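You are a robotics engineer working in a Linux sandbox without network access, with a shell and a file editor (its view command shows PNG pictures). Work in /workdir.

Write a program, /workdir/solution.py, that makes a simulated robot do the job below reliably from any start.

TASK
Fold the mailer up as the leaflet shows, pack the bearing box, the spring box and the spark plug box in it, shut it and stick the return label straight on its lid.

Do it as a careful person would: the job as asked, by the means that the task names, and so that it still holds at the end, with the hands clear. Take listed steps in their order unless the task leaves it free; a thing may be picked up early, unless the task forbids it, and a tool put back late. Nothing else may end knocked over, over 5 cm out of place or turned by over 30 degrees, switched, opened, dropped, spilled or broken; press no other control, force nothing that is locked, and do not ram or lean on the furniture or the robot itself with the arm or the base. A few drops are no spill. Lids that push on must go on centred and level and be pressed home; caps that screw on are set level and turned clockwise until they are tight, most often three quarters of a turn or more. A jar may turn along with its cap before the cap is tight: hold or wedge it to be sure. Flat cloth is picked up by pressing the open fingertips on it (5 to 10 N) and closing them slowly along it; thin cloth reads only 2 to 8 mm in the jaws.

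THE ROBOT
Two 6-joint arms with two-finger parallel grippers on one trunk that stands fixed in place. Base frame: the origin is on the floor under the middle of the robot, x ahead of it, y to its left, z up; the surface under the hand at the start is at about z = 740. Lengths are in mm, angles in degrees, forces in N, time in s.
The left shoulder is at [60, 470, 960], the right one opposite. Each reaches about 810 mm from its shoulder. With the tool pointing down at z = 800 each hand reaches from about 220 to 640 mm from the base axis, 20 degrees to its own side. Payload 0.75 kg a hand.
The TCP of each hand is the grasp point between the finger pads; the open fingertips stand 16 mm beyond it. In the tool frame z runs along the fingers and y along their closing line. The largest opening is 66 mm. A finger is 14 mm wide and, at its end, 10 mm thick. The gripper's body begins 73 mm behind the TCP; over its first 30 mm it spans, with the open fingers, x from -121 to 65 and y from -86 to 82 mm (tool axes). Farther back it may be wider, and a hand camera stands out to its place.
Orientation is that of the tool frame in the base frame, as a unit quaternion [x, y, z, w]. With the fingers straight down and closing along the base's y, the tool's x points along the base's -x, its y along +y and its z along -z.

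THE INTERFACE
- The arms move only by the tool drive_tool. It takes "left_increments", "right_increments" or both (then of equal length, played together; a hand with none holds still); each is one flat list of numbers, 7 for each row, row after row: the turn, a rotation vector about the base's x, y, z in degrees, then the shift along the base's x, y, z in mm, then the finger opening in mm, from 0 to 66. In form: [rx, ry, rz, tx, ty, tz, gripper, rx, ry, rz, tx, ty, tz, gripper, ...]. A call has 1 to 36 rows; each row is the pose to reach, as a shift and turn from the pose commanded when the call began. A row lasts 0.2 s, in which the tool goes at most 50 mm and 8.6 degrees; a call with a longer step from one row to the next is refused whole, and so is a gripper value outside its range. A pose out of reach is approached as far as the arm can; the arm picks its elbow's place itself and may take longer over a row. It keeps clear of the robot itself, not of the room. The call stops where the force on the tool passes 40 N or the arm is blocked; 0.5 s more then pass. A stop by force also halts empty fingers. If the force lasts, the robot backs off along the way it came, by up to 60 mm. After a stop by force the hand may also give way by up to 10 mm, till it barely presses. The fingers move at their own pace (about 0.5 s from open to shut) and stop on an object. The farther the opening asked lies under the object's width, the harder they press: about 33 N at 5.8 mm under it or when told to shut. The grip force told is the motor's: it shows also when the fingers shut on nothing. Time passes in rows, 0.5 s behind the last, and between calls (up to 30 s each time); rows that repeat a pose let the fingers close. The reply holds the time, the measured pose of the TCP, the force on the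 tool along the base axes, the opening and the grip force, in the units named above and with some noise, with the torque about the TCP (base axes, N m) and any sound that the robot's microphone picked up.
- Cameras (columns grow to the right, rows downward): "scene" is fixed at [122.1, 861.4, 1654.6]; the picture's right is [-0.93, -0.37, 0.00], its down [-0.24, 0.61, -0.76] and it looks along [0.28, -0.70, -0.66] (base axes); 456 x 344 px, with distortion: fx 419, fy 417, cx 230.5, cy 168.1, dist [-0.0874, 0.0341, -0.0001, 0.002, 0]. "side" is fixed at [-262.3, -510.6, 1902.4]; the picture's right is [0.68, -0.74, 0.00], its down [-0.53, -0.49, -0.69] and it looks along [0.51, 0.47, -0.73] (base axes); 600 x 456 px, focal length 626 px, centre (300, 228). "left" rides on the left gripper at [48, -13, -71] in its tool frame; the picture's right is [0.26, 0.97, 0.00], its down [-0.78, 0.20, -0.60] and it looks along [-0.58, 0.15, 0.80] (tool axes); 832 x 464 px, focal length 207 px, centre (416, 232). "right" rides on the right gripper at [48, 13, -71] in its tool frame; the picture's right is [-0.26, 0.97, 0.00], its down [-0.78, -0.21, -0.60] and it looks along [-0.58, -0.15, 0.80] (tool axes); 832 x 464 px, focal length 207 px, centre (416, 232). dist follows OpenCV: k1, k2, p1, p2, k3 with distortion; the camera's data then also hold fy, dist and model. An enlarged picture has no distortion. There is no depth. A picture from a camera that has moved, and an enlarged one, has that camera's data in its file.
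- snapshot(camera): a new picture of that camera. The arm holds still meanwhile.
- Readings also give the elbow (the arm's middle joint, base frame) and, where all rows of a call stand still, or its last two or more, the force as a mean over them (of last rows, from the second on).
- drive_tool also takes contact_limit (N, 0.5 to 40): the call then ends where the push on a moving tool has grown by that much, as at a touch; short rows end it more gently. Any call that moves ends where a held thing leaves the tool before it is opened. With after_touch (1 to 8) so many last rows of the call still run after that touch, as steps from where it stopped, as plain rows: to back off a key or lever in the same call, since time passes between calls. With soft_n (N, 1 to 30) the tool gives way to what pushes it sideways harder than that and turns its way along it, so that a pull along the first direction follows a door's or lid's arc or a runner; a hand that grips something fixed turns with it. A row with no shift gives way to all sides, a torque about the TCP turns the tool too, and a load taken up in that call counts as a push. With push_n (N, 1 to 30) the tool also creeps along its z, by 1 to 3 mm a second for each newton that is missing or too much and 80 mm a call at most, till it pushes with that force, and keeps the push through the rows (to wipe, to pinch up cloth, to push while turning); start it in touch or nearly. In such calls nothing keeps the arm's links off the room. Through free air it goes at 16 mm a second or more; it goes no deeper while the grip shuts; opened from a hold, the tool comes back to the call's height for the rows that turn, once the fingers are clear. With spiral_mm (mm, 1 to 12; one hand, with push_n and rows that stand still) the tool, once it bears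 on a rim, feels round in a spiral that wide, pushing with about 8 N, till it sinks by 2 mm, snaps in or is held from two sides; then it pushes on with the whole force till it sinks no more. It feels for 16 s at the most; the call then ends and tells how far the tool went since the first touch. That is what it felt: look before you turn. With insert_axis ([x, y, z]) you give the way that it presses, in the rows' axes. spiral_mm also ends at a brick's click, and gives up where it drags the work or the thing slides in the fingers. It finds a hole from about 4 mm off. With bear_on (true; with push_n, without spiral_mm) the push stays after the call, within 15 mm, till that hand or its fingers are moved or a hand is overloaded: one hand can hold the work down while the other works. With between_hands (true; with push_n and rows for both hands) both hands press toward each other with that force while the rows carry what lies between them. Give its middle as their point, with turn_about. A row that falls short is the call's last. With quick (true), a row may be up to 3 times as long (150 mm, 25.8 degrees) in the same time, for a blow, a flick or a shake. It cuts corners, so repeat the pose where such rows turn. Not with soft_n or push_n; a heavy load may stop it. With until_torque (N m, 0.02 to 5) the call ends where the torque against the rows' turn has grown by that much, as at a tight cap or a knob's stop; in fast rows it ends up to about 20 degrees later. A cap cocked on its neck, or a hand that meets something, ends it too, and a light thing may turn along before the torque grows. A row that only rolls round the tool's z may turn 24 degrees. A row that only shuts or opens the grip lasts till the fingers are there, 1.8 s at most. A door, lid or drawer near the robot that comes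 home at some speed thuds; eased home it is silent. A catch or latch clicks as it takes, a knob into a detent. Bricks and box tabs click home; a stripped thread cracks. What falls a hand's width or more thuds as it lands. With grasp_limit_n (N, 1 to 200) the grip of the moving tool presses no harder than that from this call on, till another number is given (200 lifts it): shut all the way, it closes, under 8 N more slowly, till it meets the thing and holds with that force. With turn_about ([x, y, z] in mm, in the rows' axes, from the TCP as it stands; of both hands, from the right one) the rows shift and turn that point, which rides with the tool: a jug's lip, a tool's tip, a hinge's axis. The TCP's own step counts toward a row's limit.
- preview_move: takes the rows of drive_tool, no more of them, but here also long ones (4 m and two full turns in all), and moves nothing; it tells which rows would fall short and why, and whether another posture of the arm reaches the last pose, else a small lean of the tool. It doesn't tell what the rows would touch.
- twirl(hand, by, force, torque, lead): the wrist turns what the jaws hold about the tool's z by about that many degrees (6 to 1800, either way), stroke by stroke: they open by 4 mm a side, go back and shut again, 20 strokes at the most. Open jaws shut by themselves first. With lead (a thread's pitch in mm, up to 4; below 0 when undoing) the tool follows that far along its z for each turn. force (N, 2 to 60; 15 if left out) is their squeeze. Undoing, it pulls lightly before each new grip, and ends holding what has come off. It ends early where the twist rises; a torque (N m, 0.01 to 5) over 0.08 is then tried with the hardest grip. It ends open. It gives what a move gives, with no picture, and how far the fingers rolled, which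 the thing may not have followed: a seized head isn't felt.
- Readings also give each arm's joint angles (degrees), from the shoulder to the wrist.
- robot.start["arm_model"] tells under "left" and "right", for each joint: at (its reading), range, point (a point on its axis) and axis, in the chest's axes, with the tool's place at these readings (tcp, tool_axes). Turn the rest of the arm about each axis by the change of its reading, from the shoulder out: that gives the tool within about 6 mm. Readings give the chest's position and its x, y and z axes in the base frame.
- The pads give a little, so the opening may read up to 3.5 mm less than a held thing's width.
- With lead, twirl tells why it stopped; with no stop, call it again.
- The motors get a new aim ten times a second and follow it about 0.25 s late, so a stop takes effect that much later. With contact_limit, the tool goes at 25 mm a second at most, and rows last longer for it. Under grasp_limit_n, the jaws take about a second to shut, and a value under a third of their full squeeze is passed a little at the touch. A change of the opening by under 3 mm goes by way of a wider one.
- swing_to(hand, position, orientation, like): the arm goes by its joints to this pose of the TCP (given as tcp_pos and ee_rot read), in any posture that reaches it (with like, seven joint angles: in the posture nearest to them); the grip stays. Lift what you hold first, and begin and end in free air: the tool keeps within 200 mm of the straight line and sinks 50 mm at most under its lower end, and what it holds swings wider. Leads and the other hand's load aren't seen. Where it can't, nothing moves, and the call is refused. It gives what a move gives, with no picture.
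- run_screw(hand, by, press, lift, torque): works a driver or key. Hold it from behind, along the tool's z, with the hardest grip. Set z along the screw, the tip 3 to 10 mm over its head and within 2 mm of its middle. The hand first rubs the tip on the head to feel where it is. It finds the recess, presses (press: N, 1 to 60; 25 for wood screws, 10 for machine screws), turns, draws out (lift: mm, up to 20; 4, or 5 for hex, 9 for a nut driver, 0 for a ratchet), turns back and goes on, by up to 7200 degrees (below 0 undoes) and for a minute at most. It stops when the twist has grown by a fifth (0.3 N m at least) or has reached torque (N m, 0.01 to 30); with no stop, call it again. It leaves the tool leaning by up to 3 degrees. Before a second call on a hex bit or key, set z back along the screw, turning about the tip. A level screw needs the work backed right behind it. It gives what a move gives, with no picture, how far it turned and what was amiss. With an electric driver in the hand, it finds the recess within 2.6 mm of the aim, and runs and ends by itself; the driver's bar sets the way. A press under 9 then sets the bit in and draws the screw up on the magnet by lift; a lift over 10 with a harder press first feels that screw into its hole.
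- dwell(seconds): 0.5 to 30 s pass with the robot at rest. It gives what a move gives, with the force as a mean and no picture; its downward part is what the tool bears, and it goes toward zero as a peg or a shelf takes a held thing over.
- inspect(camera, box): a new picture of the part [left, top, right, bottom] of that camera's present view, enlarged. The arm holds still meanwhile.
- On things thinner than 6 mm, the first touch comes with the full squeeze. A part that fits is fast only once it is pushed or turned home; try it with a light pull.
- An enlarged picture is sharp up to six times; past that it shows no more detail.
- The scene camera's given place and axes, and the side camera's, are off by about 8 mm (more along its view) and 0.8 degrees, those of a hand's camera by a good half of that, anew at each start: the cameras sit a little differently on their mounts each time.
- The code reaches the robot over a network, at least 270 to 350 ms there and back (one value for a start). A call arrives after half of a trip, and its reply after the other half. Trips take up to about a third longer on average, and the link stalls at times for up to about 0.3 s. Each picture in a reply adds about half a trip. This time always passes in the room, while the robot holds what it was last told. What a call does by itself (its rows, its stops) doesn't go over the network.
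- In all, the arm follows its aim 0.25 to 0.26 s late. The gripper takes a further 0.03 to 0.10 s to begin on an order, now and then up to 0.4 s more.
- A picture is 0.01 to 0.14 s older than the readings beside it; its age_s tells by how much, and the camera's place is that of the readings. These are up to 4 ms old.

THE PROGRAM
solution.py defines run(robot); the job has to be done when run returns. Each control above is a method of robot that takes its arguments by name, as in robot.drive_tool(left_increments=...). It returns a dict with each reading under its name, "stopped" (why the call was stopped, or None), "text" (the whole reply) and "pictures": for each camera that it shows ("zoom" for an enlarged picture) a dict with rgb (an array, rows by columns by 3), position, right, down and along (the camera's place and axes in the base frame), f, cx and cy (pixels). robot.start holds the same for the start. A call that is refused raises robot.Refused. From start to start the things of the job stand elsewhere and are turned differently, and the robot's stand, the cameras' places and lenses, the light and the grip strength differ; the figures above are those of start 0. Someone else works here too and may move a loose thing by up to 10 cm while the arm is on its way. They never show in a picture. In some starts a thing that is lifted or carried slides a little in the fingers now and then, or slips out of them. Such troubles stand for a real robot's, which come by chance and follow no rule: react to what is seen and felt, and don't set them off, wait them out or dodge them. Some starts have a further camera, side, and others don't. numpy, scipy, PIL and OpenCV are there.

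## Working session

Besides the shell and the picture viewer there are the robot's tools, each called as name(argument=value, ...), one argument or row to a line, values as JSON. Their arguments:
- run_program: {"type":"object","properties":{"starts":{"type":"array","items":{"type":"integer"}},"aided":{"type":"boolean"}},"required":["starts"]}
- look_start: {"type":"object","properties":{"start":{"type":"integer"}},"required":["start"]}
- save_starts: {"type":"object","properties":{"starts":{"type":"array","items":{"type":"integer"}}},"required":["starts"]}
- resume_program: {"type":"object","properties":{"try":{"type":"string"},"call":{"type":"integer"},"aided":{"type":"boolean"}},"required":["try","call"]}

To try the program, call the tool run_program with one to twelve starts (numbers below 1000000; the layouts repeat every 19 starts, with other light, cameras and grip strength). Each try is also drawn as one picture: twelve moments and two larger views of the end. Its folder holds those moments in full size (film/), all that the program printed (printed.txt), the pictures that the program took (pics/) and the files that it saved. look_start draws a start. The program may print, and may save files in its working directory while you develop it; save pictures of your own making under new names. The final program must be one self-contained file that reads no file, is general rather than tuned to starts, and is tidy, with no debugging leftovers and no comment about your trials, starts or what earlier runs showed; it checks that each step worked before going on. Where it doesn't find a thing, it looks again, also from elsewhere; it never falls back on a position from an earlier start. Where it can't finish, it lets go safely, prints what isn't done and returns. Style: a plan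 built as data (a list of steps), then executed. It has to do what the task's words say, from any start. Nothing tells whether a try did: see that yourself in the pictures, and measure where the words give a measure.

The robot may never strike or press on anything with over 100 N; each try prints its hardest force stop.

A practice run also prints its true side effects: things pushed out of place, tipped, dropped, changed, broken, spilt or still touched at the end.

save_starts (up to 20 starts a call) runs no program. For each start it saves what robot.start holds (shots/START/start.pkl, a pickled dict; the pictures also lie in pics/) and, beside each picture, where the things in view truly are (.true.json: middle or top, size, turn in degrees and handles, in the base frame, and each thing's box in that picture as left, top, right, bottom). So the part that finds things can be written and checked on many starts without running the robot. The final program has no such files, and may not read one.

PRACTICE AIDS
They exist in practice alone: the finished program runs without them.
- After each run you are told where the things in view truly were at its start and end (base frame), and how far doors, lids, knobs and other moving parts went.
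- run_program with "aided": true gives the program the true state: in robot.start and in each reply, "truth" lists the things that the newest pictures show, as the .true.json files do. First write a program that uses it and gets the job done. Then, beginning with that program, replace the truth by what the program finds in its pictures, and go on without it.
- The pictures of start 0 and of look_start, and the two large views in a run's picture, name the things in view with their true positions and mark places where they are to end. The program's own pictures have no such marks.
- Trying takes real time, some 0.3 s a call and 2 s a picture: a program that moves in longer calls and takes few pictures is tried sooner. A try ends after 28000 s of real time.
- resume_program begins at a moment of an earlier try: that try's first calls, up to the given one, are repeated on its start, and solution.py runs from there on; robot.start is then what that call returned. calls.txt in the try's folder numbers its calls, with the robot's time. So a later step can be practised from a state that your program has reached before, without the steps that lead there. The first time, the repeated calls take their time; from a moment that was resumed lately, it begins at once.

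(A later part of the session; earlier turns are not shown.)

```bash
cd /workdir; ls; wc -l s/*.py; ls runs | tail -20
```

```text
old
pics
runs
s
shots
solution.py
start0
w
   326 s/a_geo.py
   192 s/b_bot.py
   354 s/c_see.py
   128 s/c_watch.py
   356 s/d_fold.py
   219 s/e_pack.py
   103 s/f_label.py
   143 s/g_job.py
   113 s/x_dev.py
   101 s/x_dry.py
  2035 total
066_start11
066_start2
066_start3
066_start6
066_start8
067_start8
068_start2
069_start8
070_start20
070_start21
070_start23
070_start24
070_start26
070_start28
070_start29
070_start30
070_start31
070_start32
070_start33
070_start35
```

```bash
cd /workdir; cat s/a_geo.py s/b_bot.py
```

```text
import copy
import functools
import itertools
import re

import cv2
import numpy as np
from scipy.optimize import least_squares
from scipy.spatial import ConvexHull
from scipy.spatial.distance import cdist
from scipy.spatial.transform import Rotation

HANDS = ('left', 'right')
TABLE = 740.0
X, Y, Z = np.eye(3)


class Failed(Exception):
    """A step did not come off."""


# ---------------------------------------------------------------- geometry

def vec(*a):
    return np.array(a, float).ravel()


def unit(v):
    v = np.asarray(v, float)
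    return v / np.linalg.norm(v)


def sind(a):
    return np.sin(np.radians(a))


def cosd(a):
    return np.cos(np.radians(a))


def wrap(a, period=360):
    return (a + period / 2) % period - period / 2


def turn(rotvec):
    """Matrix of a rotation vector in degrees."""
    return cv2.Rodrigues(np.radians(np.asarray(rotvec, float)))[0]


def rotvec(R):
    return np.degrees(Rotation.from_matrix(R).as_rotvec())


def aim(body, camera):
    """Tool axes, from the way from fingertips to wrist and the side that the camera is on."""
    z = -unit(body)
    x = unit(vec(camera) - z * (z @ vec(camera)))
    return np.column_stack([x, np.cross(z, x), z])


def lean(x, y):
    """The direction that leans from the vertical by these angles toward x and y."""
    return unit([np.tan(np.radians(x)), np.tan(np.radians(y)), 1])


def polar(azimuth, elevation=0):
    return vec(cosd(elevation) * cosd(azimuth), cosd(elevation) * sind(azimuth), sind(elevation))


def slant(azimuth, elevation, roll, side=1):
    """Tool axes with the wrist that way from the fingertips and the camera below, or their mirror image."""
    return aim(polar(azimuth, elevation) * (side, 1, 1), -Z) @ turn(Z * roll * side)


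class Frame:
    """A place and heading on the table."""

    def __init__(self, x=0, y=0, yaw=0, z=TABLE):
        self.origin, self.yaw, self.R = vec(x, y, z), yaw, turn(Z * yaw)

    def out(self, p):
        return self.origin + np.asarray(p, float) @ self.R.T

    def into(self, p):
        return (np.asarray(p, float) - self.origin) @ self.R

    def moved(self, x=0, y=0, yaw=0, z=0):
        """The frame that lies at this place and heading in this one."""
        x, y, z = self.out((x, y, z))
        return Frame(x, y, self.yaw + yaw, z)


WORLD = Frame(z=0)


# ---------------------------------------------------------------- the arms

TIP, FINGER, FLANK = 16.0, 9.0, 0.27
SHOULDER = {'left': vec(60, 470, 960), 'right': vec(60, -470, 960)}
SENSE = {'left': vec(-1, 1, 1, -1, 1, -1), 'right': np.ones(6)}
UPPER_ARM, FOREARM, HAND = vec(59.55, 0, 300), 300.0, 199.8
Q_MIN = np.radians([-175, -104, 2, -175, -105, -175])
Q_MAX = np.radians([175, 70, 178, 175, 126, 175])
STIFFNESS = vec(180, 260, 500, 70, 280, 10)


def about_y(a):
    c, s = np.cos(a), np.sin(a)
    return np.array([[c, 0, s], [0, 1, 0], [-s, 0, c]])


def about_z(a):
    c, s = np.cos(a), np.sin(a)
    return np.array([[c, -s, 0], [s, c, 0], [0, 0, 1]])


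def chain(hand, q):
    """TCP, tool axes, and a point and the direction of each joint's axis."""
    R0 = about_z(q[0])
    R1 = R0 @ about_y(q[1])
    R2 = R1 @ about_y(q[2])
    R3 = R2 @ about_z(q[3])
    R4 = R3 @ about_y(q[4])
    R = R4 @ about_z(q[5])
    shoulder = SHOULDER[hand]
    elbow = shoulder + R1 @ UPPER_ARM
    wrist = elbow + R2[:, 2] * FOREARM
    points = np.array([shoulder, shoulder, elbow, wrist, wrist, wrist])
    axes = np.array([Z, R0[:, 1], R0[:, 1], R2[:, 2], R3[:, 1], R4[:, 2]])
    return wrist + R[:, 2] * HAND, R, points, axes


def forward(hand, q):
    return chain(hand, q)[:2]


def postures(hand, p, R):
    """The joint angles for a TCP pose with the wrist either way, the more natural first; none out of reach."""
    w = p - R[:, 2] * HAND - SHOULDER[hand]
    upper, crook = np.linalg.norm(UPPER_ARM), np.arctan2(UPPER_ARM[0], UPPER_ARM[2])
    c = (w @ w - upper ** 2 - FOREARM ** 2) / (2 * upper * FOREARM)
    if abs(c) > 1:
        return []
    waist, bend = np.arctan2(w[1], w[0]), np.arccos(c)
    shoulder = (np.arctan2(np.hypot(w[0], w[1]), w[2]) - crook
                - np.arctan2(FOREARM * np.sin(bend), upper + FOREARM * c))
    W = (about_z(waist) @ about_y(shoulder + bend + crook)).T @ R
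    options = [vec(waist, shoulder, bend + crook, np.arctan2(s * W[1, 2], s * W[0, 2]),
                   s * np.arccos(np.clip(W[2, 2], -1, 1)), np.arctan2(s * W[2, 1], -s * W[2, 0]))
               for s in (1, -1)]
    return sorted(options, key=lambda q: abs(q[3]) + 0.3 * abs(q[5]) + 9 * (leeway(q) < 5))


def inverse(hand, p, R, near=None):
    """Joint angles for a TCP pose, or None out of reach."""
    return min(postures(hand, p, R), key=lambda q: 0 if near is None else abs(q - near).sum(), default=None)


def leeway(q):
    """Degrees to the nearest joint limit or to the stretched elbow."""
    if q is None:
        return -1.0
    return np.degrees(min((q - Q_MIN).min(), (Q_MAX - q).min(), q[2] - np.radians(20)))


def droop(hand, q):
    """How far the joints sag under the arm's weight, and how far they trail for friction."""
    _, R, points, axes = chain(hand, q)
    shoulder, elbow, wrist = points[[0, 2, 3]]
    torque = np.zeros(6)
    for mass, centre, joint in ((0.79, shoulder + (elbow - shoulder) * 0.85, 1),
                                (0.32, elbow + (wrist - elbow) * 0.35, 2),
                                (0.41, elbow + (wrist - elbow) * 0.85, 3),
                                (0.115, wrist + R[:, 2] * 47, 4),
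                                (0.65, wrist + R[:, 2] * 95 - R[:, 0] * 12, 5)):
        arm = centre - points[:joint + 1]
        torque[:joint + 1] += (axes[:joint + 1, 1] * arm[:, 0] - axes[:joint + 1, 0] * arm[:, 1]) * mass * 0.00981
    sag = torque * vec(0, 0.18, 0.125, 1, 0.6, 2.8)
    play = vec(0.17, 0.43, 0.3, 0.25, 0.33, 0.2) + abs(torque) * vec(0, 0.095, 0.04, 0, 0, 0)
    return np.radians(sag), np.radians(play)


def give(hand, q, force):
    """How far beyond their place the joints are aimed for the fingertips to push with this force."""
    p, R, points, axes = chain(hand, q)
    return np.cross(axes, (p + R[:, 2] * TIP - points) / 1000) @ force / STIFFNESS


def block(x, y, z):
    return np.array(list(itertools.product(x, y, z)), float)


def gripper_parts(opening):
    """The corners of the gripper's convex parts, in tool axes from between the fingertips."""
    parts = []
    for s in (1, -1):
        parts.append(np.vstack([block((-w, w), (s * (opening / 2 + a), s * (opening / 2 + b)), [-d])
                                for d, w, a, b in ((0, 6.5, 0, 9), (30, 16, 0, 17), (66, 28, 4, 28), (89, 28, 4, 28))]))
    return parts + [block((-25, 25), (-86, 86), (-120, -89)), block((25, 68), (-28, 28), (-115, -82)),
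                    block((-121, -25), (-25, 25), (-155, -102)), block((-35, 35), (-42, 42), (-240, -120))]


GRIPPER = np.vstack(gripper_parts(30))


def faces(corners):
    return np.unique(ConvexHull(corners).equations.round(5), axis=0)


def distance(points, bodies):
    """How near the points come to these convex bodies, at the least."""
    return min((points @ planes[:, :3].T + planes[:, 3]).max(1).min() for planes in map(faces, bodies))


def filled(parts):
    """Points all over these convex parts."""
    return np.vstack([np.linspace(a, b, int(np.linalg.norm(b - a) / 15) + 2)
                      for part in parts for a, b in itertools.combinations(part, 2)])


@functools.cache
def gripper_points(opening):
    return filled(gripper_parts(opening))


def gripper_at(hand, q):
    p, R = forward(hand, q)
    return p + (GRIPPER + Z * TIP) @ R.T


def lowest(hand, q):
    corners = gripper_at(hand, q)
    return corners[corners[:, 2].argmin()]


def raised(hand, q, floor):
    """These joint angles, with the shoulder lifted till the gripper is no lower than the floor."""
    for _ in range(3):
        p = lowest(hand, q)
        q = q - np.eye(6)[1] * max(floor - p[2], 0) / max((p - SHOULDER[hand]) @ about_z(q[0])[:, 0], 250)
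    return q


# ---------------------------------------------------------------- the mailer

def mirrored(half):
    return list(half) + [(-x, y) for x, y in half[::-1]]


def make_panels():
    """name: (parent, point on the hinge, the way it points when flat, outline), in the flat blank."""
    notch = [(0.01, -109), (5, -110.3), (9, -114), (10.5, -119.5)]
    panels = {
        'base': (None, (0, 0), (0, 1), mirrored([(103.3, -56.5), (103.3, 56.5)])),
        'front': ('base', (0, -56.5), (0, -1), mirrored(notch + [(100, -119.5), (100, -56.5)])),
        'back': ('base', (0, 56.5), (0, 1), mirrored([(100, 56.5), (100, 119.5)])),
        'lid': ('back', (0, 119.5), (0, 1), mirrored([(92, 119.5), (92, 229.5)])),
        'tuck': ('lid', (0, 229.5), (0, 1),
                 mirrored([(87, 229.5), (87, 265), (84, 275), (77, 282.5), (66.5, 285.5)])),
    }
    ear = [(100, 60), (148.5, 60), (151.5, 63), (151.5, 101.5), (127, 115), (100, 117.5)]
    edge = [(173.1, -53.5), (233, -50.5), (233, -40), (236, -38), (236, -20), (233, -18)]
    side = {
        'outer': ('base', 103.3, [(103.3, -57.5), (166.2, -57.5), (166.2, 57.5), (103.3, 57.5)]),
        'top': ('outer', 166.2, [(166.2, -53.5), (173.1, -53.5), (173.1, 53.5), (166.2, 53.5)]),
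        'inner': ('top', 173.1, edge + [(x, -y) for x, y in edge[::-1]]),
        'front ear': ('front', 100, [(x, -y) for x, y in ear[::-1]]),
        'back ear': ('back', 100, ear),
        'wing': ('lid', 92, [(92, 122.5), (100, 122.5), (110, 127), (122, 136), (135, 152), (145, 168),
                             (145, 203), (92, 222)]),
    }
    for hand, s in SIDE.items():
        for name, (parent, x, outline) in side.items():
            panels[f'{hand} {name}'] = (f'{hand} {parent}' if parent in side else parent, (s * x, 0), (s, 0),
                                        [(s * a, b) for a, b in outline[::s]])
    return {name: (parent, vec(*at, CARD / 2), vec(*way, 0), np.array([(*p, CARD / 2) for p in outline]))
            for name, (parent, at, way, outline) in panels.items()}


CARD = 3.0
SIDE = {'left': -1, 'right': 1}
OTHER = {'left': 'right', 'right': 'left'}
PANELS = make_panels()


HINGES = [name for name in PANELS if name != 'base' and not name.endswith('top')]


def bend_of(name, angles):
    """The narrow top of a side wall counts as bent like the inner wall, unless it has an angle of its own."""
    return angles.get(name, angles.get(name.replace('top', 'inner'), 0))


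def fold_up(angles):
    """For each panel the rotation and shift from the flat blank, in the mailer's frame."""
    placed = {'base': (np.eye(3), np.zeros(3))}
    for name, (parent, at, way, _) in PANELS.items():
        if parent:
            R0, t0 = placed[parent]
            R = turn(vec(way[1], -way[0], 0) * bend_of(name, angles))
            placed[name] = R0 @ R, t0 + R0 @ (at - R @ at)
    return placed


def pave(outline, step):
    """Points along a flat outline and over its inside."""
    rim = [a + (b - a) * t for a, b in zip(outline, np.roll(outline, -1, 0))
           for t in np.linspace(0, 1, int(np.linalg.norm(b - a) / step) + 1, endpoint=False)]
    low, high, flat = outline.min(0), outline.max(0), outline[:, :2].astype(np.float32)
    return np.array(rim + [(x, y, low[2]) for x in np.arange(low[0], high[0], step) for y in np.arange(low[1], high[1], step)
                           if cv2.pointPolygonTest(flat, (float(x), float(y)), False) > 0])


FACES = {name: pave(outline, 2) - Z * CARD / 2 for name, (*_, outline) in PANELS.items()}
SHUT_FINGERS = faces(np.vstack(gripper_parts(0)[:2]))


def stand_off(p, R, points, way):
    """How far along `way` the shut fingers at p must move to just touch these points."""
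    depth = (points - p) @ R @ SHUT_FINGERS[:, :3].T + SHUT_FINGERS[:, 3]
    rate = SHUT_FINGERS[:, :3] @ (way @ R)
    rate = np.where(abs(rate) < 1e-6, 1e-6, rate)
    enter = np.where(rate > 0, depth / rate, -np.inf).max(1)
    leave = np.where(rate < 0, depth / rate, np.inf).min(1)
    return leave[leave > enter].max()


# ---------------------------------------------------------------- moving

class Key:
    """A pose to pass through, in the frame of the move.

    p: where the point `at` (tool axes, from between the fingertips) goes; R: tool axes; grip: the opening;
    push: the force that the fingertips exert; rows: how long it takes; swing: go there by the joints.
    """

    def __init__(self, p=None, R=None, grip=None, push=(0, 0, 0), rows=None, at=(0, 0, 0), swing=False):
        self.p, self.R, self.grip, self.push = p, R, grip, vec(push)
        self.rows, self.at, self.swing = rows, vec(at), swing


class Arm:
    """What is known of one arm: the errors of its readings, and what it was last told."""

    def __init__(self, hand):
        self.hand, self.offset, self.trail = hand, np.zeros(6), np.zeros(6)
        self.command = self.q = self.push = self.grip = self.adrift = None

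    def read(self, reply):
        """The joint angles as the motors read them."""
        h = self.hand
        near = np.radians(np.delete(reply[h + '_joint angles'], 2)) * SENSE[h]
        q = inverse(h, vec(reply[h + '_tcp_pos']), Rotation.from_quat(reply[h + '_ee_rot']).as_matrix(), near)
        return near if q is None else q

    def tips(self, q=None):
        """The point between the fingertips and the tool axes; by default where they were last sent."""
        p, R = forward(self.hand, self.q if q is None else q)
        return p + R[:, 2] * TIP, R

    def ease(self, frame, keys, q):
        """The least leeway of the joints on the way from q through these keys."""
        try:
            return min(leeway(q), *(leeway(row[0]) for row in self.route(frame, [Key(), *keys], q)))
        except Failed:
            return -1

    def route(self, frame, keys, q=None, count=None):
        """Joint angles, push and opening for each row through these keys, or through the first few of them."""
        h, q, push, grip, rows = self.hand, self.q if q is None else q, self.push, self.grip, []
        for i, key in enumerate(keys[:count]):
            p0, R0 = self.tips(q)
            R1 = R0 if key.R is None else frame.R @ key.R
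            p1 = p0 if key.p is None else frame.out(key.p) - R1 @ key.at
            push1, grip1, q0 = frame.R @ key.push, grip if key.grip is None else key.grip, q
            if key.swing:
                q1 = max(postures(h, p1 - R1[:, 2] * TIP, R1), default=None,
                         key=lambda q: min(self.ease(frame, keys[i + 1:], q), 12))
                if leeway(q1) < 0:
                    raise Failed(f'the {h} hand cannot reach {np.round(p1)}')
                n = key.rows or int(np.degrees(abs(q1 - q0) * vec(0.25, 0.25, 0.2, 0.14, 0.16, 0.13)).max() * 1.3) + 2
            else:
                spin = rotvec(R1 @ R0.T)
                n = key.rows or int(max(np.linalg.norm(p1 - p0) / 25, np.linalg.norm(spin) / 5)) + 1
            for t in np.arange(1, n + 1) / n:
                if key.swing:
                    q = raised(h, q0 + (q1 - q0) * t, lowest(h, q0)[2] * (1 - t) + lowest(h, q1)[2] * t)
                else:
                    R = turn(spin * t) @ R0
                    near, q = q, inverse(h, p0 + (p1 - p0) * t - R[:, 2] * TIP, R, q)
                    if leeway(q) < 0 or abs(q - near).max() > 1:
                        raise Failed(f'the {h} hand cannot go straight to {np.round(p1)}')
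                rows.append((q, push + (push1 - push) * t, grip + (grip1 - grip) * t if key.rows else grip1))
            push, grip = push1, grip1
        return rows

    def advance(self, q, push, grip):
        """The pose and opening to command so that the soft joints come to rest at q."""
        h = self.hand
        load = give(h, q, push)
        self.trail = np.clip(self.trail + np.degrees(q + load - self.q - give(h, q, self.push)) / 0.08, -1, 1)
        self.q, self.push, self.grip = q, push, grip
        sag, play = droop(h, q)
        return (*forward(h, q - self.offset - sag + play * self.trail + load), grip)


class Motion:
    """Both arms, driven in true coordinates."""

    def __init__(self, robot):
        self.robot, self.reply, self.heard = robot, robot.start, ''
        self.arms = {h: Arm(h) for h in HANDS}

    def anchor(self, hand):
        """Make the command known by aiming the arm at where it stands."""
        arm = self.arms[hand]
        q = arm.read(self.reply)
        p, R = arm.command = forward(hand, q - droop(hand, q)[0])
        try:
            self.reply = self.robot.swing_to(hand=hand, position=list(p), orientation=list(Rotation.from_matrix(R).as_quat()),
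                                             like=self.reply[hand + '_joint angles'])
            arm.adrift = False
        except self.robot.Refused:
            arm.adrift = True
        return q

    def settle(self, hand):
        """Start afresh from where the arm stands."""
        arm = self.arms[hand]
        arm.q, arm.push, arm.trail = self.anchor(hand) + arm.offset, np.zeros(3), np.zeros(6)
        if arm.grip is None:
            arm.grip = float(np.clip(self.reply[hand + '_opening'], 0, 66))

    def verify(self, hand):
        """In free air: start afresh if the arm is not where it was sent."""
        arm = self.arms[hand]
        q = arm.read(self.reply) + arm.offset
        if arm.adrift or np.linalg.norm(arm.tips(q)[0] - arm.tips()[0]) > 6 or abs(q - arm.q).max() > 0.3:
            self.settle(hand)

    def measured(self, hand):
        arm = self.arms[hand]
        return arm.tips(arm.read(self.reply) + arm.offset)

    def bodies(self, hand):
        """The convex parts of the gripper and the arm, where the readings put them."""
        p, R, joints, _ = chain(hand, self.arms[hand].read(self.reply))
        cube = block(*[(-42, 42)] * 3)
        return ([p + (part + Z * TIP) @ R.T for part in gripper_parts(self.opening(hand))]
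                + [np.vstack([joints[i] + cube, joints[i + 1] + cube]) for i in (1, 2)])

    def opening(self, hand):
        return self.reply[hand + '_opening']

    def can(self, hand, frame, keys):
        try:
            return bool(self.arms[hand].route(frame, keys))
        except Failed:
            return False

    def go(self, frame, keys, carrying=False):
        """Play the keys of one hand or both together. After an opening swing, make sure of where the arm has got to."""
        routes, self.heard = {h: self.arms[h].route(frame, k) for h, k in keys.items()}, ''
        swings = {h: self.arms[h].route(frame, k, count=1) for h, k in keys.items() if k[0].swing}
        if swings:
            self.play(swings, carrying)
            for h in swings:
                self.verify(h)
            routes = {h: self.arms[h].route(frame, k[k[0].swing:]) for h, k in keys.items() if k[k[0].swing:]}
        if routes:
            self.play(routes, carrying)

    def play(self, routes, carrying):
        """Unless carrying, what leaves the jaws is no reason to stop."""
        rows = [{h: self.arms[h].advance(*r[min(i, len(r) - 1)]) for h, r in routes.items()}
                for i in range(max(map(len, routes.values())))]
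        while rows:
            rows = self.paced(rows)
            count = -(-len(rows) // -(-len(rows) // 36))
            why = self.send(rows[:count])
            if why and not carrying and 'left the tool' in why:
                count = int(re.search(r'row (\d+)', why)[1]) - 1
                idle = {h: (*arm.command, arm.grip) for h, arm in self.arms.items()}
                rows = [{**idle, **row} for row in rows]
                for h in HANDS:
                    self.anchor(h)
            elif why:
                for h in HANDS:
                    self.settle(h)
                raise Failed(why)
            rows = rows[count:]

    def paced(self, rows):
        """The rows, with more put in wherever a step would be too long."""
        last, paced = {h: self.arms[h].command for h in rows[0]}, []
        for row in rows:
            steps = {h: (p - last[h][0], rotvec(R @ last[h][1].T)) for h, (p, R, _) in row.items()}
            n = int(max(max(np.linalg.norm(d) / 49, np.linalg.norm(r) / 8.5) for d, r in steps.values())) + 1
            paced += [{h: (last[h][0] + d * t, turn(r * t) @ last[h][1], row[h][2]) for h, (d, r) in steps.items()}
                      for t in np.arange(1, n + 1) / n]
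            last = row
        return paced

    def send(self, rows):
        """One call; tells why it ended early, if it did."""
        increments = {}
        for h in rows[0]:
            p0, R0 = self.arms[h].command
            increments[h + '_increments'] = [float(v) for p, R, grip in (row[h] for row in rows)
                                             for v in (*rotvec(R @ R0.T), *(p - p0), grip)]
            self.arms[h].command = rows[-1][h][:2]
        self.reply = self.robot.drive_tool(**increments)
        lines = self.reply['text'].splitlines()
        self.heard += ''.join(line for line in lines if line.startswith('heard'))
        return self.reply['stopped'] or next((line for line in lines if 'out of reach' in line), None)

    def wait(self, seconds):
        self.reply = self.robot.dwell(seconds=seconds)
```

```bash
cd /workdir; cat s/e_pack.py s/f_label.py
```

```text
# ---------------------------------------------------------------- packing and shutting

SLOTS = {'bearing box': (-41, 7, 0), 'spring box': (45, -7, 0), 'spark plug box': (4, 0, 7)}
PACKING_LEAN = [(-16, 0)]
ANY_LEAN = list(itertools.product((-44, -30, -16, 0, 16, 30), (0, -9, 9, -17, 17)))


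def grip_point(name):
    return Z * (BOXES[name][2] - 12)


def grip_opening(name):
    return min(66, BOXES[name][1] + 26)


class Packing(Folding):
    """The left hand moves the boxes. A grip is the tool's axes in the box's frame, whose x runs along the box."""

    def other_boxes(self, name):
        return [place.out(box_body(other)) for other, place in self.boxes.items() if other != name]

    def in_tray(self, name):
        return (abs(self.mailer.into(self.boxes[name].origin)[:2]) < (85, 42)).all() and bool(self.locked)

    def grip_room(self, name, place, grip):
        """How much room the left arm has to come down on a box that lies at this place."""
        p, R = place.out(grip_point(name)), place.R @ grip
        marks = [p - R[:, 2] * 100, p]
        if not self.m.can('left', WORLD, [Key(marks[0], R, swing=True, rows=1), *map(Key, marks)]):
            return -1
        others = self.other_boxes(name) + [self.mailer.out(slab) for slab in self.standing()]
        return min(self.room('left', mark, R, grip_opening(name), others) for mark in marks)

    def best_grip(self, name, place, leans):
        """The grip with the most room, and that room."""
        length, width, _ = BOXES[name]
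        options = [(turn(Z * a) @ aim(lean(*tilt), X), abs(tilt[0]) / 20 + abs(tilt[1]) / 2.5)
                   for a in range(0, 360, 90 if length == width else 180) for tilt in leans]
        rated = [(grip, self.grip_room(name, place, grip), cost) for grip, cost in options]
        return max(rated, key=lambda option: min(option[1], 18) - option[2] + option[1] / 100)[:2]

    def seek(self, name):
        """Look for a box all over the table."""
        x, y, _ = self.mailer.origin
        self.find_box(name, self.overview() + self.shoot_from(left=(480, 330, 330, 0, (560, 260)), right=FAR_EYES[0])
                      + self.shoot_from(left=(x - 40, y + 60, 330, -90, (x, y + 60))))

    def sight(self, name, place, slack):
        """Where the box is, if the left hand sees it near this place; else the hand draws back and it is sought."""
        try:
            seen = self.find_box(name, self.shoot('left'))
        except Failed:
            seen = 0
        shift = place.into(self.boxes[name].origin)[:2]
        spin = wrap(self.boxes[name].yaw - place.yaw, 90 if name == 'bearing box' else 180)
        if seen > 0.5 and np.linalg.norm(shift) < slack and abs(spin) < slack:
            return place.moved(*shift, spin)
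        self.go(WORLD, left=[Key(self.m.arms['left'].tips()[0] - self.m.arms['left'].tips()[1][:, 2] * 50)])
        if seen <= 0.5:
            self.seek(name)
        return None

    def pick(self, name, leans):
        """Lift a box; tells the grip."""
        p, opening = grip_point(name), grip_opening(name)
        for _ in range(5):
            place = self.boxes[name]
            grip, room = self.best_grip(name, place, leans)
            if room < 2:
                raise Failed(f'the {name} is out of reach')
            self.go(place, left=[Key(p - grip[:, 2] * 100, grip, 66, swing=True)])
            place = self.sight(name, place, 15)
            if place:
                self.go(place, left=[Key(p - grip[:, 2] * 30 + Z * 5, grip)])
                place = self.sight(name, place, 6)
            if place:
                break
        else:
            raise Failed(f'the {name} is not clearly seen')
        self.go(place, left=[Key(p - grip[:, 2] * 25, grip, opening, rows=2), Key(p, rows=3), Key(p, grip=0, rows=4), Key(rows=2)])
        self.check_grip(name)
        self.loads['left'] = name, grip
        self.go(place, True, left=[Key(p + Z * 20, rows=2), Key(p - grip[:, 2] * 70 + Z * 20)])
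        self.check_grip(name)
        return grip

    def grips(self, name):
        return -6 < self.m.opening('left') - BOXES[name][1] < 4

    def check_grip(self, name):
        if not self.grips(name):
            raise Failed(f'the {name} is not between the jaws')

    def set_down(self, place):
        name, grip = self.loads['left']
        p = grip_point(name)
        self.go(place, True, left=[Key(p - grip[:, 2] * 70 + Z * 20, grip, swing=True), Key(p + Z * 20), Key(p + Z, rows=3)])
        self.check_grip(name)
        del self.loads['left']
        self.go(place, left=[Key(grip=grip_opening(name), rows=3), Key(rows=1), Key(p - grip[:, 2] * 30), Key(p - grip[:, 2] * 100, grip=66)])
        self.find_box(name, self.shoot('left'))

    def put_back(self):
        """A box that is still between the jaws goes back to where it was taken from."""
        name, p = self.loads['left'][0], self.m.arms['left'].tips()[0]
        if self.grips(name):
            self.go(WORLD, True, left=[Key((*p[:2], max(p[2], TABLE + 105)))])
            self.set_down(self.boxes[name])
        self.loads.pop('left', None)

    def sweep(self):
        """Convex bodies round all places that the blank and the hands at work on it will pass."""
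        blank = np.vstack(OUTLINES)
        parts = [place.out(blank) for place in [*self.glide(self.station('back'), 1, 9), self.station('ears')]]
        parts += [self.station(stage).out(np.vstack([blank, room])) for stage, room in (('front', FLAP_ROOM), ('tray', EAR_ROOM))]
        return [np.vstack([corners - Z * 80, corners + Z * 80]) for corners in parts]

    def well_placed(self, name, place, zone, room=5):
        return ((not zone or distance(place.out(filled([box_body(name)])), zone) > 15 + room)
                and self.best_grip(name, place, PACKING_LEAN)[1] > room)

    def set_aside(self, name, zone=()):
        """Unless a box lies clear of the zone and can be gripped for packing, move it to the nearest place where it does."""
        if self.tries:
            self.seek(name)
        if self.in_tray(name) or self.well_placed(name, self.boxes[name], zone):
            return
        grip = self.pick(name, ANY_LEAN)
        start, corners, others = self.boxes[name], filled([box_body(name)]), self.other_boxes(name)

        def gap(place):
            return distance(place.out(corners), others)
        places = [Frame(*p) for p in itertools.product(range(320, 590, 25), range(360, 536, 25), range(0, 360, 45))
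                  if p[1] <= max(460, self.leaflet.origin[1] + 430)]
        for place in sorted(places, key=lambda place: np.linalg.norm(place.origin - start.origin) - 5 * min(gap(place), 60)):
            if (gap(place) > 22 and self.leaflet.into(place.out(corners))[:, 1].min() > -430
                    and self.grip_room(name, place, grip) > 7 and self.well_placed(name, place, zone, 10)):
                return self.set_down(place)
        raise Failed(f'there is no room for the {name}')

    def make_room(self, name):
        self.set_aside(name, self.sweep())

    def pack(self, name):
        self.set_aside(name)
        if self.in_tray(name):
            return
        grip = self.pick(name, PACKING_LEAN)
        (x, tilt, drop), width = SLOTS[name], BOXES[name][1]
        R = turn(Y * tilt) @ turn(Z * 90) @ aim(lean(*PACKING_LEAN[0]), X)
        p, above = vec(x, 4, CARD + drop + abs(sind(tilt)) * width / 2) + grip_point(name), vec(x / 2, -4, 105)
        self.go(None, True, left=[Key((-300, -50, 130), R, swing=True), Key(above)])
        self.check_grip(name)
        held = self.mailer.moved(*above[:2], 90, above[2] - grip_point(name)[2])
        found, seen = measure(self.shoot('left'), name, box_body(name) @ turn(X * tilt).T, held)
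        self.slid = held.into(found.origin), found.yaw - held.yaw, seen
        self.go(None, True, left=[Key(p + (-x / 10, 0, 25)), Key(p, rows=4)])
        del self.loads['left']
        self.go(left=[Key(rows=1), Key(grip=width + 7, rows=3), Key(rows=1), Key(p + (-x / 8, 0, 30), rows=3), Key(above), Key(grip=66, rows=3)])
        self.find_box(name, self.shoot('left'))
        self.go(left=[Key((-250, -40, 130))])
        if not self.in_tray(name):
            raise Failed(f'the {name} is not in the tray')


class Shutting(Packing):
    """The lid goes down with its wings and its tuck inside."""

    def fold_wing(self, hand):
        s, wing = SIDE[hand], f'{hand} wing'
        poses = {0: (1, 27, -4), 80: (-15, 42, -5), 156: (-25, 36, -15)}

        def key(a, gap=0, **how):
            flex = 0 if gap else 6 * cosd(a) * min(a / 15, 1)
            return self.bear(wing, {**self.angles, 'lid': self.angles['lid'] + flex, wing: a}, (s * 132, 176),
                             slant(*along(a, poses), s), gap, force=3, **how)
        self.push_over(hand, key, self.angles[wing], 146)

    def crease_tuck(self):
        """Slip the jaws over the tuck and turn them about its hinge."""
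        def key(a, grip, back=0, rows=2, swing=False):
            Rf, tf = fold_up({**self.angles, 'tuck': a})['tuck']
            body = Rf @ polar(122 - a * 0.15)
            return Key(Rf @ vec(22, 240, CARD / 2) + tf + body * back, aim(body, -X), grip, rows=rows, swing=swing)
        rest = self.angles['tuck']
        self.go(left=[key(rest, 44, 75, None, True), key(rest, 44, rows=5), key(rest, 7, rows=3)]
                + [key(a, 7) for a in np.linspace(rest, 94, 11)])
        self.m.wait(6)
        self.go(left=[key(a, 7, rows=1) for a in np.linspace(88, 52, 8)] + [key(52, 30, rows=3), key(52, 30, 75, 4)])

    def tuck_key(self, lid, tuck, reach, force, tilt, grip, side=0, gap=0, rows=2):
        """The front fingertip bears on the tuck, `reach` from its hinge; the other one stands over the lid."""
        back = np.interp(tuck, (75, 95), (91, 84.5))
        Rf, tf = fold_up({'back': back, 'lid': lid + 90 - back, 'tuck': tuck})['tuck']
        R, normal = aim(lean(side, tilt), -X), Rf[:, 2]
        front = -np.sign(R[1, 1])
        edge = vec(5 * np.tanh(8 * normal @ R[:, 0]), front * (grip / 2 + 7 * np.clip(front * 8 * normal @ R[:, 1], 0, 1)), 0)
        return Key(Rf @ vec(np.interp(lid, (0, 50), (20, 42)), 229.5 + reach, -gap) + tf, R, grip, normal * force, rows, edge)

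    def lid_key(self, lid, tilt, grip, force=1, drag=0, gap=0, rows=2):
        """The rear fingertip bears on the lid."""
        Rf, tf = fold_up({'back': 86, 'lid': lid + 4})['lid']
        R = aim(lean(-22, tilt), -X)
        return Key(Rf @ vec(42, 204, -gap) + tf, R, grip, Rf[:, 2] * force + Rf[:, 1] * drag, rows, (0, np.sign(R[1, 1]) * grip / 2, 0))

    def shut(self):
        """With the jaws astride the corner of lid and tuck, bring the tuck down behind the front wall; press the lid home."""
        lid, tuck = self.angles['back'] + self.angles['lid'] - 90, self.angles['tuck']
        start = self.tuck_key(lid, tuck, 35, 0, 5, 66, -28, gap=15, rows=None)
        self.go(left=[Key(start.p + (0, -25, 45), start.R, 66, at=start.at, swing=True), start])
        path = [(lid, tuck, 35, 0, 5, 66, -28), (13, 64, 35, 2.5, 0, 66, -26), (30, 74, 34, 3.5, -12, 66, -24),
                (45, 90, 33, 5, -24, 48, -22), (55, 107, 33, 6, -30, 37, -22), (69, 103, 32, 4.5, -28, 37, -22)]
        self.both('left', [self.tuck_key(*row) for a, b in zip(path, path[1:]) for row in np.linspace(a, b, 4)[1:]], -4 * X)
        self.both('left', [self.lid_key(71, -12, 44, rows=3), self.lid_key(74, -5, 66, rows=3)]
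                  + [self.lid_key(a, -5, 66, 3) for a in (79, 84, 89)] + [self.lid_key(91, -5, 66, 12, 5, rows=4)], -4 * X)
        self.m.wait(15)
        self.both('left', [self.lid_key(90, -5, 66, 0, gap=gap) for gap in (0, 10, 60)], -4 * X)


# ---------------------------------------------------------------- the label

LID_TOP, JAW_SLOPE, HOVER = 65.0, 21.0, 45.0


class Labelling(Shutting):
    """Poses on the label are in its frame: y from the free end, which is gripped, toward the end on the feeder."""

    label_grip = None

    def label_key(self, shift=(0, 0, 0), grip=0, back=0, **how):
        askew, camera = self.label_grip
        body = polar(askew - 90, JAW_SLOPE)
        return Key(vec(min(askew * 0.4, 16), -27, 0) + shift + body * back, aim(body, polar(askew) * camera), grip, **how)

    def label_spot(self):
        return self.mailer.moved(20, z=LID_TOP)

    def label_room(self, grip):
        """How much room the right arm has to peel and lay the label with this grip."""
        self.label_grip, room = grip, [15]
        keys = [self.label_key(Z * 30, back=60), self.label_key(), self.label_key(Z * 90)]
        for place in self.label, self.label_spot().moved(z=10):
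            p, R = place.out(keys[0].p), place.R @ keys[0].R
            room += [max((self.m.arms['right'].ease(place, keys, q) for q in postures('right', p - R[:, 2] * TIP, R)), default=-1)]
            room += [distance(place.out(key.p) + gripper_points(26) @ R.T, [PLATFORM]) - 10 for key in keys]
        return min(room) - abs(grip[0] - 30) / 20 - (grip[1] > 0)

    def sight_label(self, views, place, body=LABEL, slack=25):
        """Shift and turn of the label from this place, or None if the pictures do not show it there."""
        x, y, z = place.out(body).mean(0)
        rough, score = search(views, 'paper', z, [body], [grown(body, 15)], ((x - slack, x + slack), (y - slack, y + slack)),
                              place.yaw + np.arange(-slack, slack + 1, 3), 2)
        found, seen = measure(views, 'paper', body, rough.moved(z=place.origin[2] - TABLE))
        return vec(*place.into(found.origin)[:2], wrap(found.yaw - place.yaw)) if score > 0.3 and seen > 0.3 else None

    def from_above(self):
        x, y, _ = self.label_spot().origin
        return self.shoot_from(left=(x, y, LID_TOP + 235, -90, (x, y)))

    def peel_label(self):
        self.find_label(self.overview()[1:])
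        self.label_grip = max(itertools.product(range(0, 76, 5), (-1, 1)), key=self.label_room)
        key = self.label_key
        self.go(self.label, right=[key((0, 0, 30), 66, 60, swing=True)])
        miss = self.sight_label(self.shoot('right'), self.label)
        if miss is None or abs(miss).max() > 12:
            raise Failed('the label is not where it was')
        self.go(self.label, right=[key((0, 0, 0), 26, 30), key((0, -3, 0), 26, rows=4), key(rows=5), key(rows=2)])
        self.go(self.label, True, right=[key((0, 0, 8), rows=3), key((0, 3, 25), rows=5), key((0, 8, 50), rows=6), key((0, 5, 90), rows=6)])
        self.loads['right'] = 'label'

    def aim_label(self):
        """Hold the label over the lid and see how it sits in the jaws; tells the frame that will put it on its spot."""
        key, spot = self.label_key, self.label_spot()
        pivot, axis = key().p, polar(self.label_grip[0])
        hanging = (LABEL - pivot) @ turn(-axis * JAW_SLOPE).T + pivot
        self.go(spot, True, right=[key((0, 0, 90), swing=True), key((0, 0, HOVER))])
        aimed = spot
        for _ in range(3):
            miss = self.sight_label(self.from_above(), spot.moved(z=HOVER), hanging, 40)
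            if miss is None:
                del self.loads['right']
                raise Failed('the label is not between the jaws')
            if abs(miss[:2]).max() < 4 and abs(miss[2]) < 2:
                break
            aimed = aimed.moved(yaw=-miss[2]).moved(*-miss[:2])
            self.go(aimed, True, right=[key((0, 0, HOVER), rows=4)])
        return aimed

    def lay_label(self):
        """The right hand lowers the label; the left pins its far end while the right slips off."""
        key, spot, aimed = self.label_key, self.label_spot(), self.aim_label()
        self.go(spot, True, left=[Key((-60, 10, 70), aim(lean(-30, 0), -X), 0, swing=True)])
        self.go(aimed, True, right=[key((0, 3, 28), rows=3), key((0, 1, 12), rows=6)])
        self.go(spot, left=[Key((0, 22, 20)), Key((0, 22, 2), rows=3), Key(push=-Z * 8, rows=3)])
        del self.loads['right']
        self.go(aimed, right=[key((0, 1, 16), 10, rows=3), key((0, 1, 16), 10, 10, rows=5), key((0, 1, 8), 10, 32, rows=6)])
        self.go(spot, right=[key((0, 0, 80), 10, 40)], left=[Key(rows=2), Key((0, 22, 15)), Key((-60, 10, 60))])

    def stick_label(self):
        if self.sight_label(self.views, self.label_spot()) is None or self.loads:
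            if not self.loads:
                self.peel_label()
            self.lay_label()

    def label_on_lid(self):
        miss = self.sight_label(self.from_above(), self.label_spot())
        if miss is None:
            raise Failed('the label is not on the lid')
        return miss

    def press_label(self):
        """Dab the label down all over, and see that it lies straight."""
        R, keys = aim(lean(-15, 0), -X), []
        for y, x in itertools.product((26, 0, -26), (0, -22, 22)):
            keys += [Key((x, y, 12), R), Key((x, y, 2), rows=2), Key(push=-Z * 7, rows=2), Key(push=-Z * 7, rows=1), Key((x, y, 12), rows=2)]
        self.go(self.label_spot().moved(*self.label_on_lid()), left=[Key((0, 26, 60), R, 0, swing=True), *keys, Key((-30, 0, 70))])
        askew = self.label_on_lid()[2]
        if abs(askew) > 5:
            raise Failed(f'the label lies {abs(askew):.0f} degrees askew')
```

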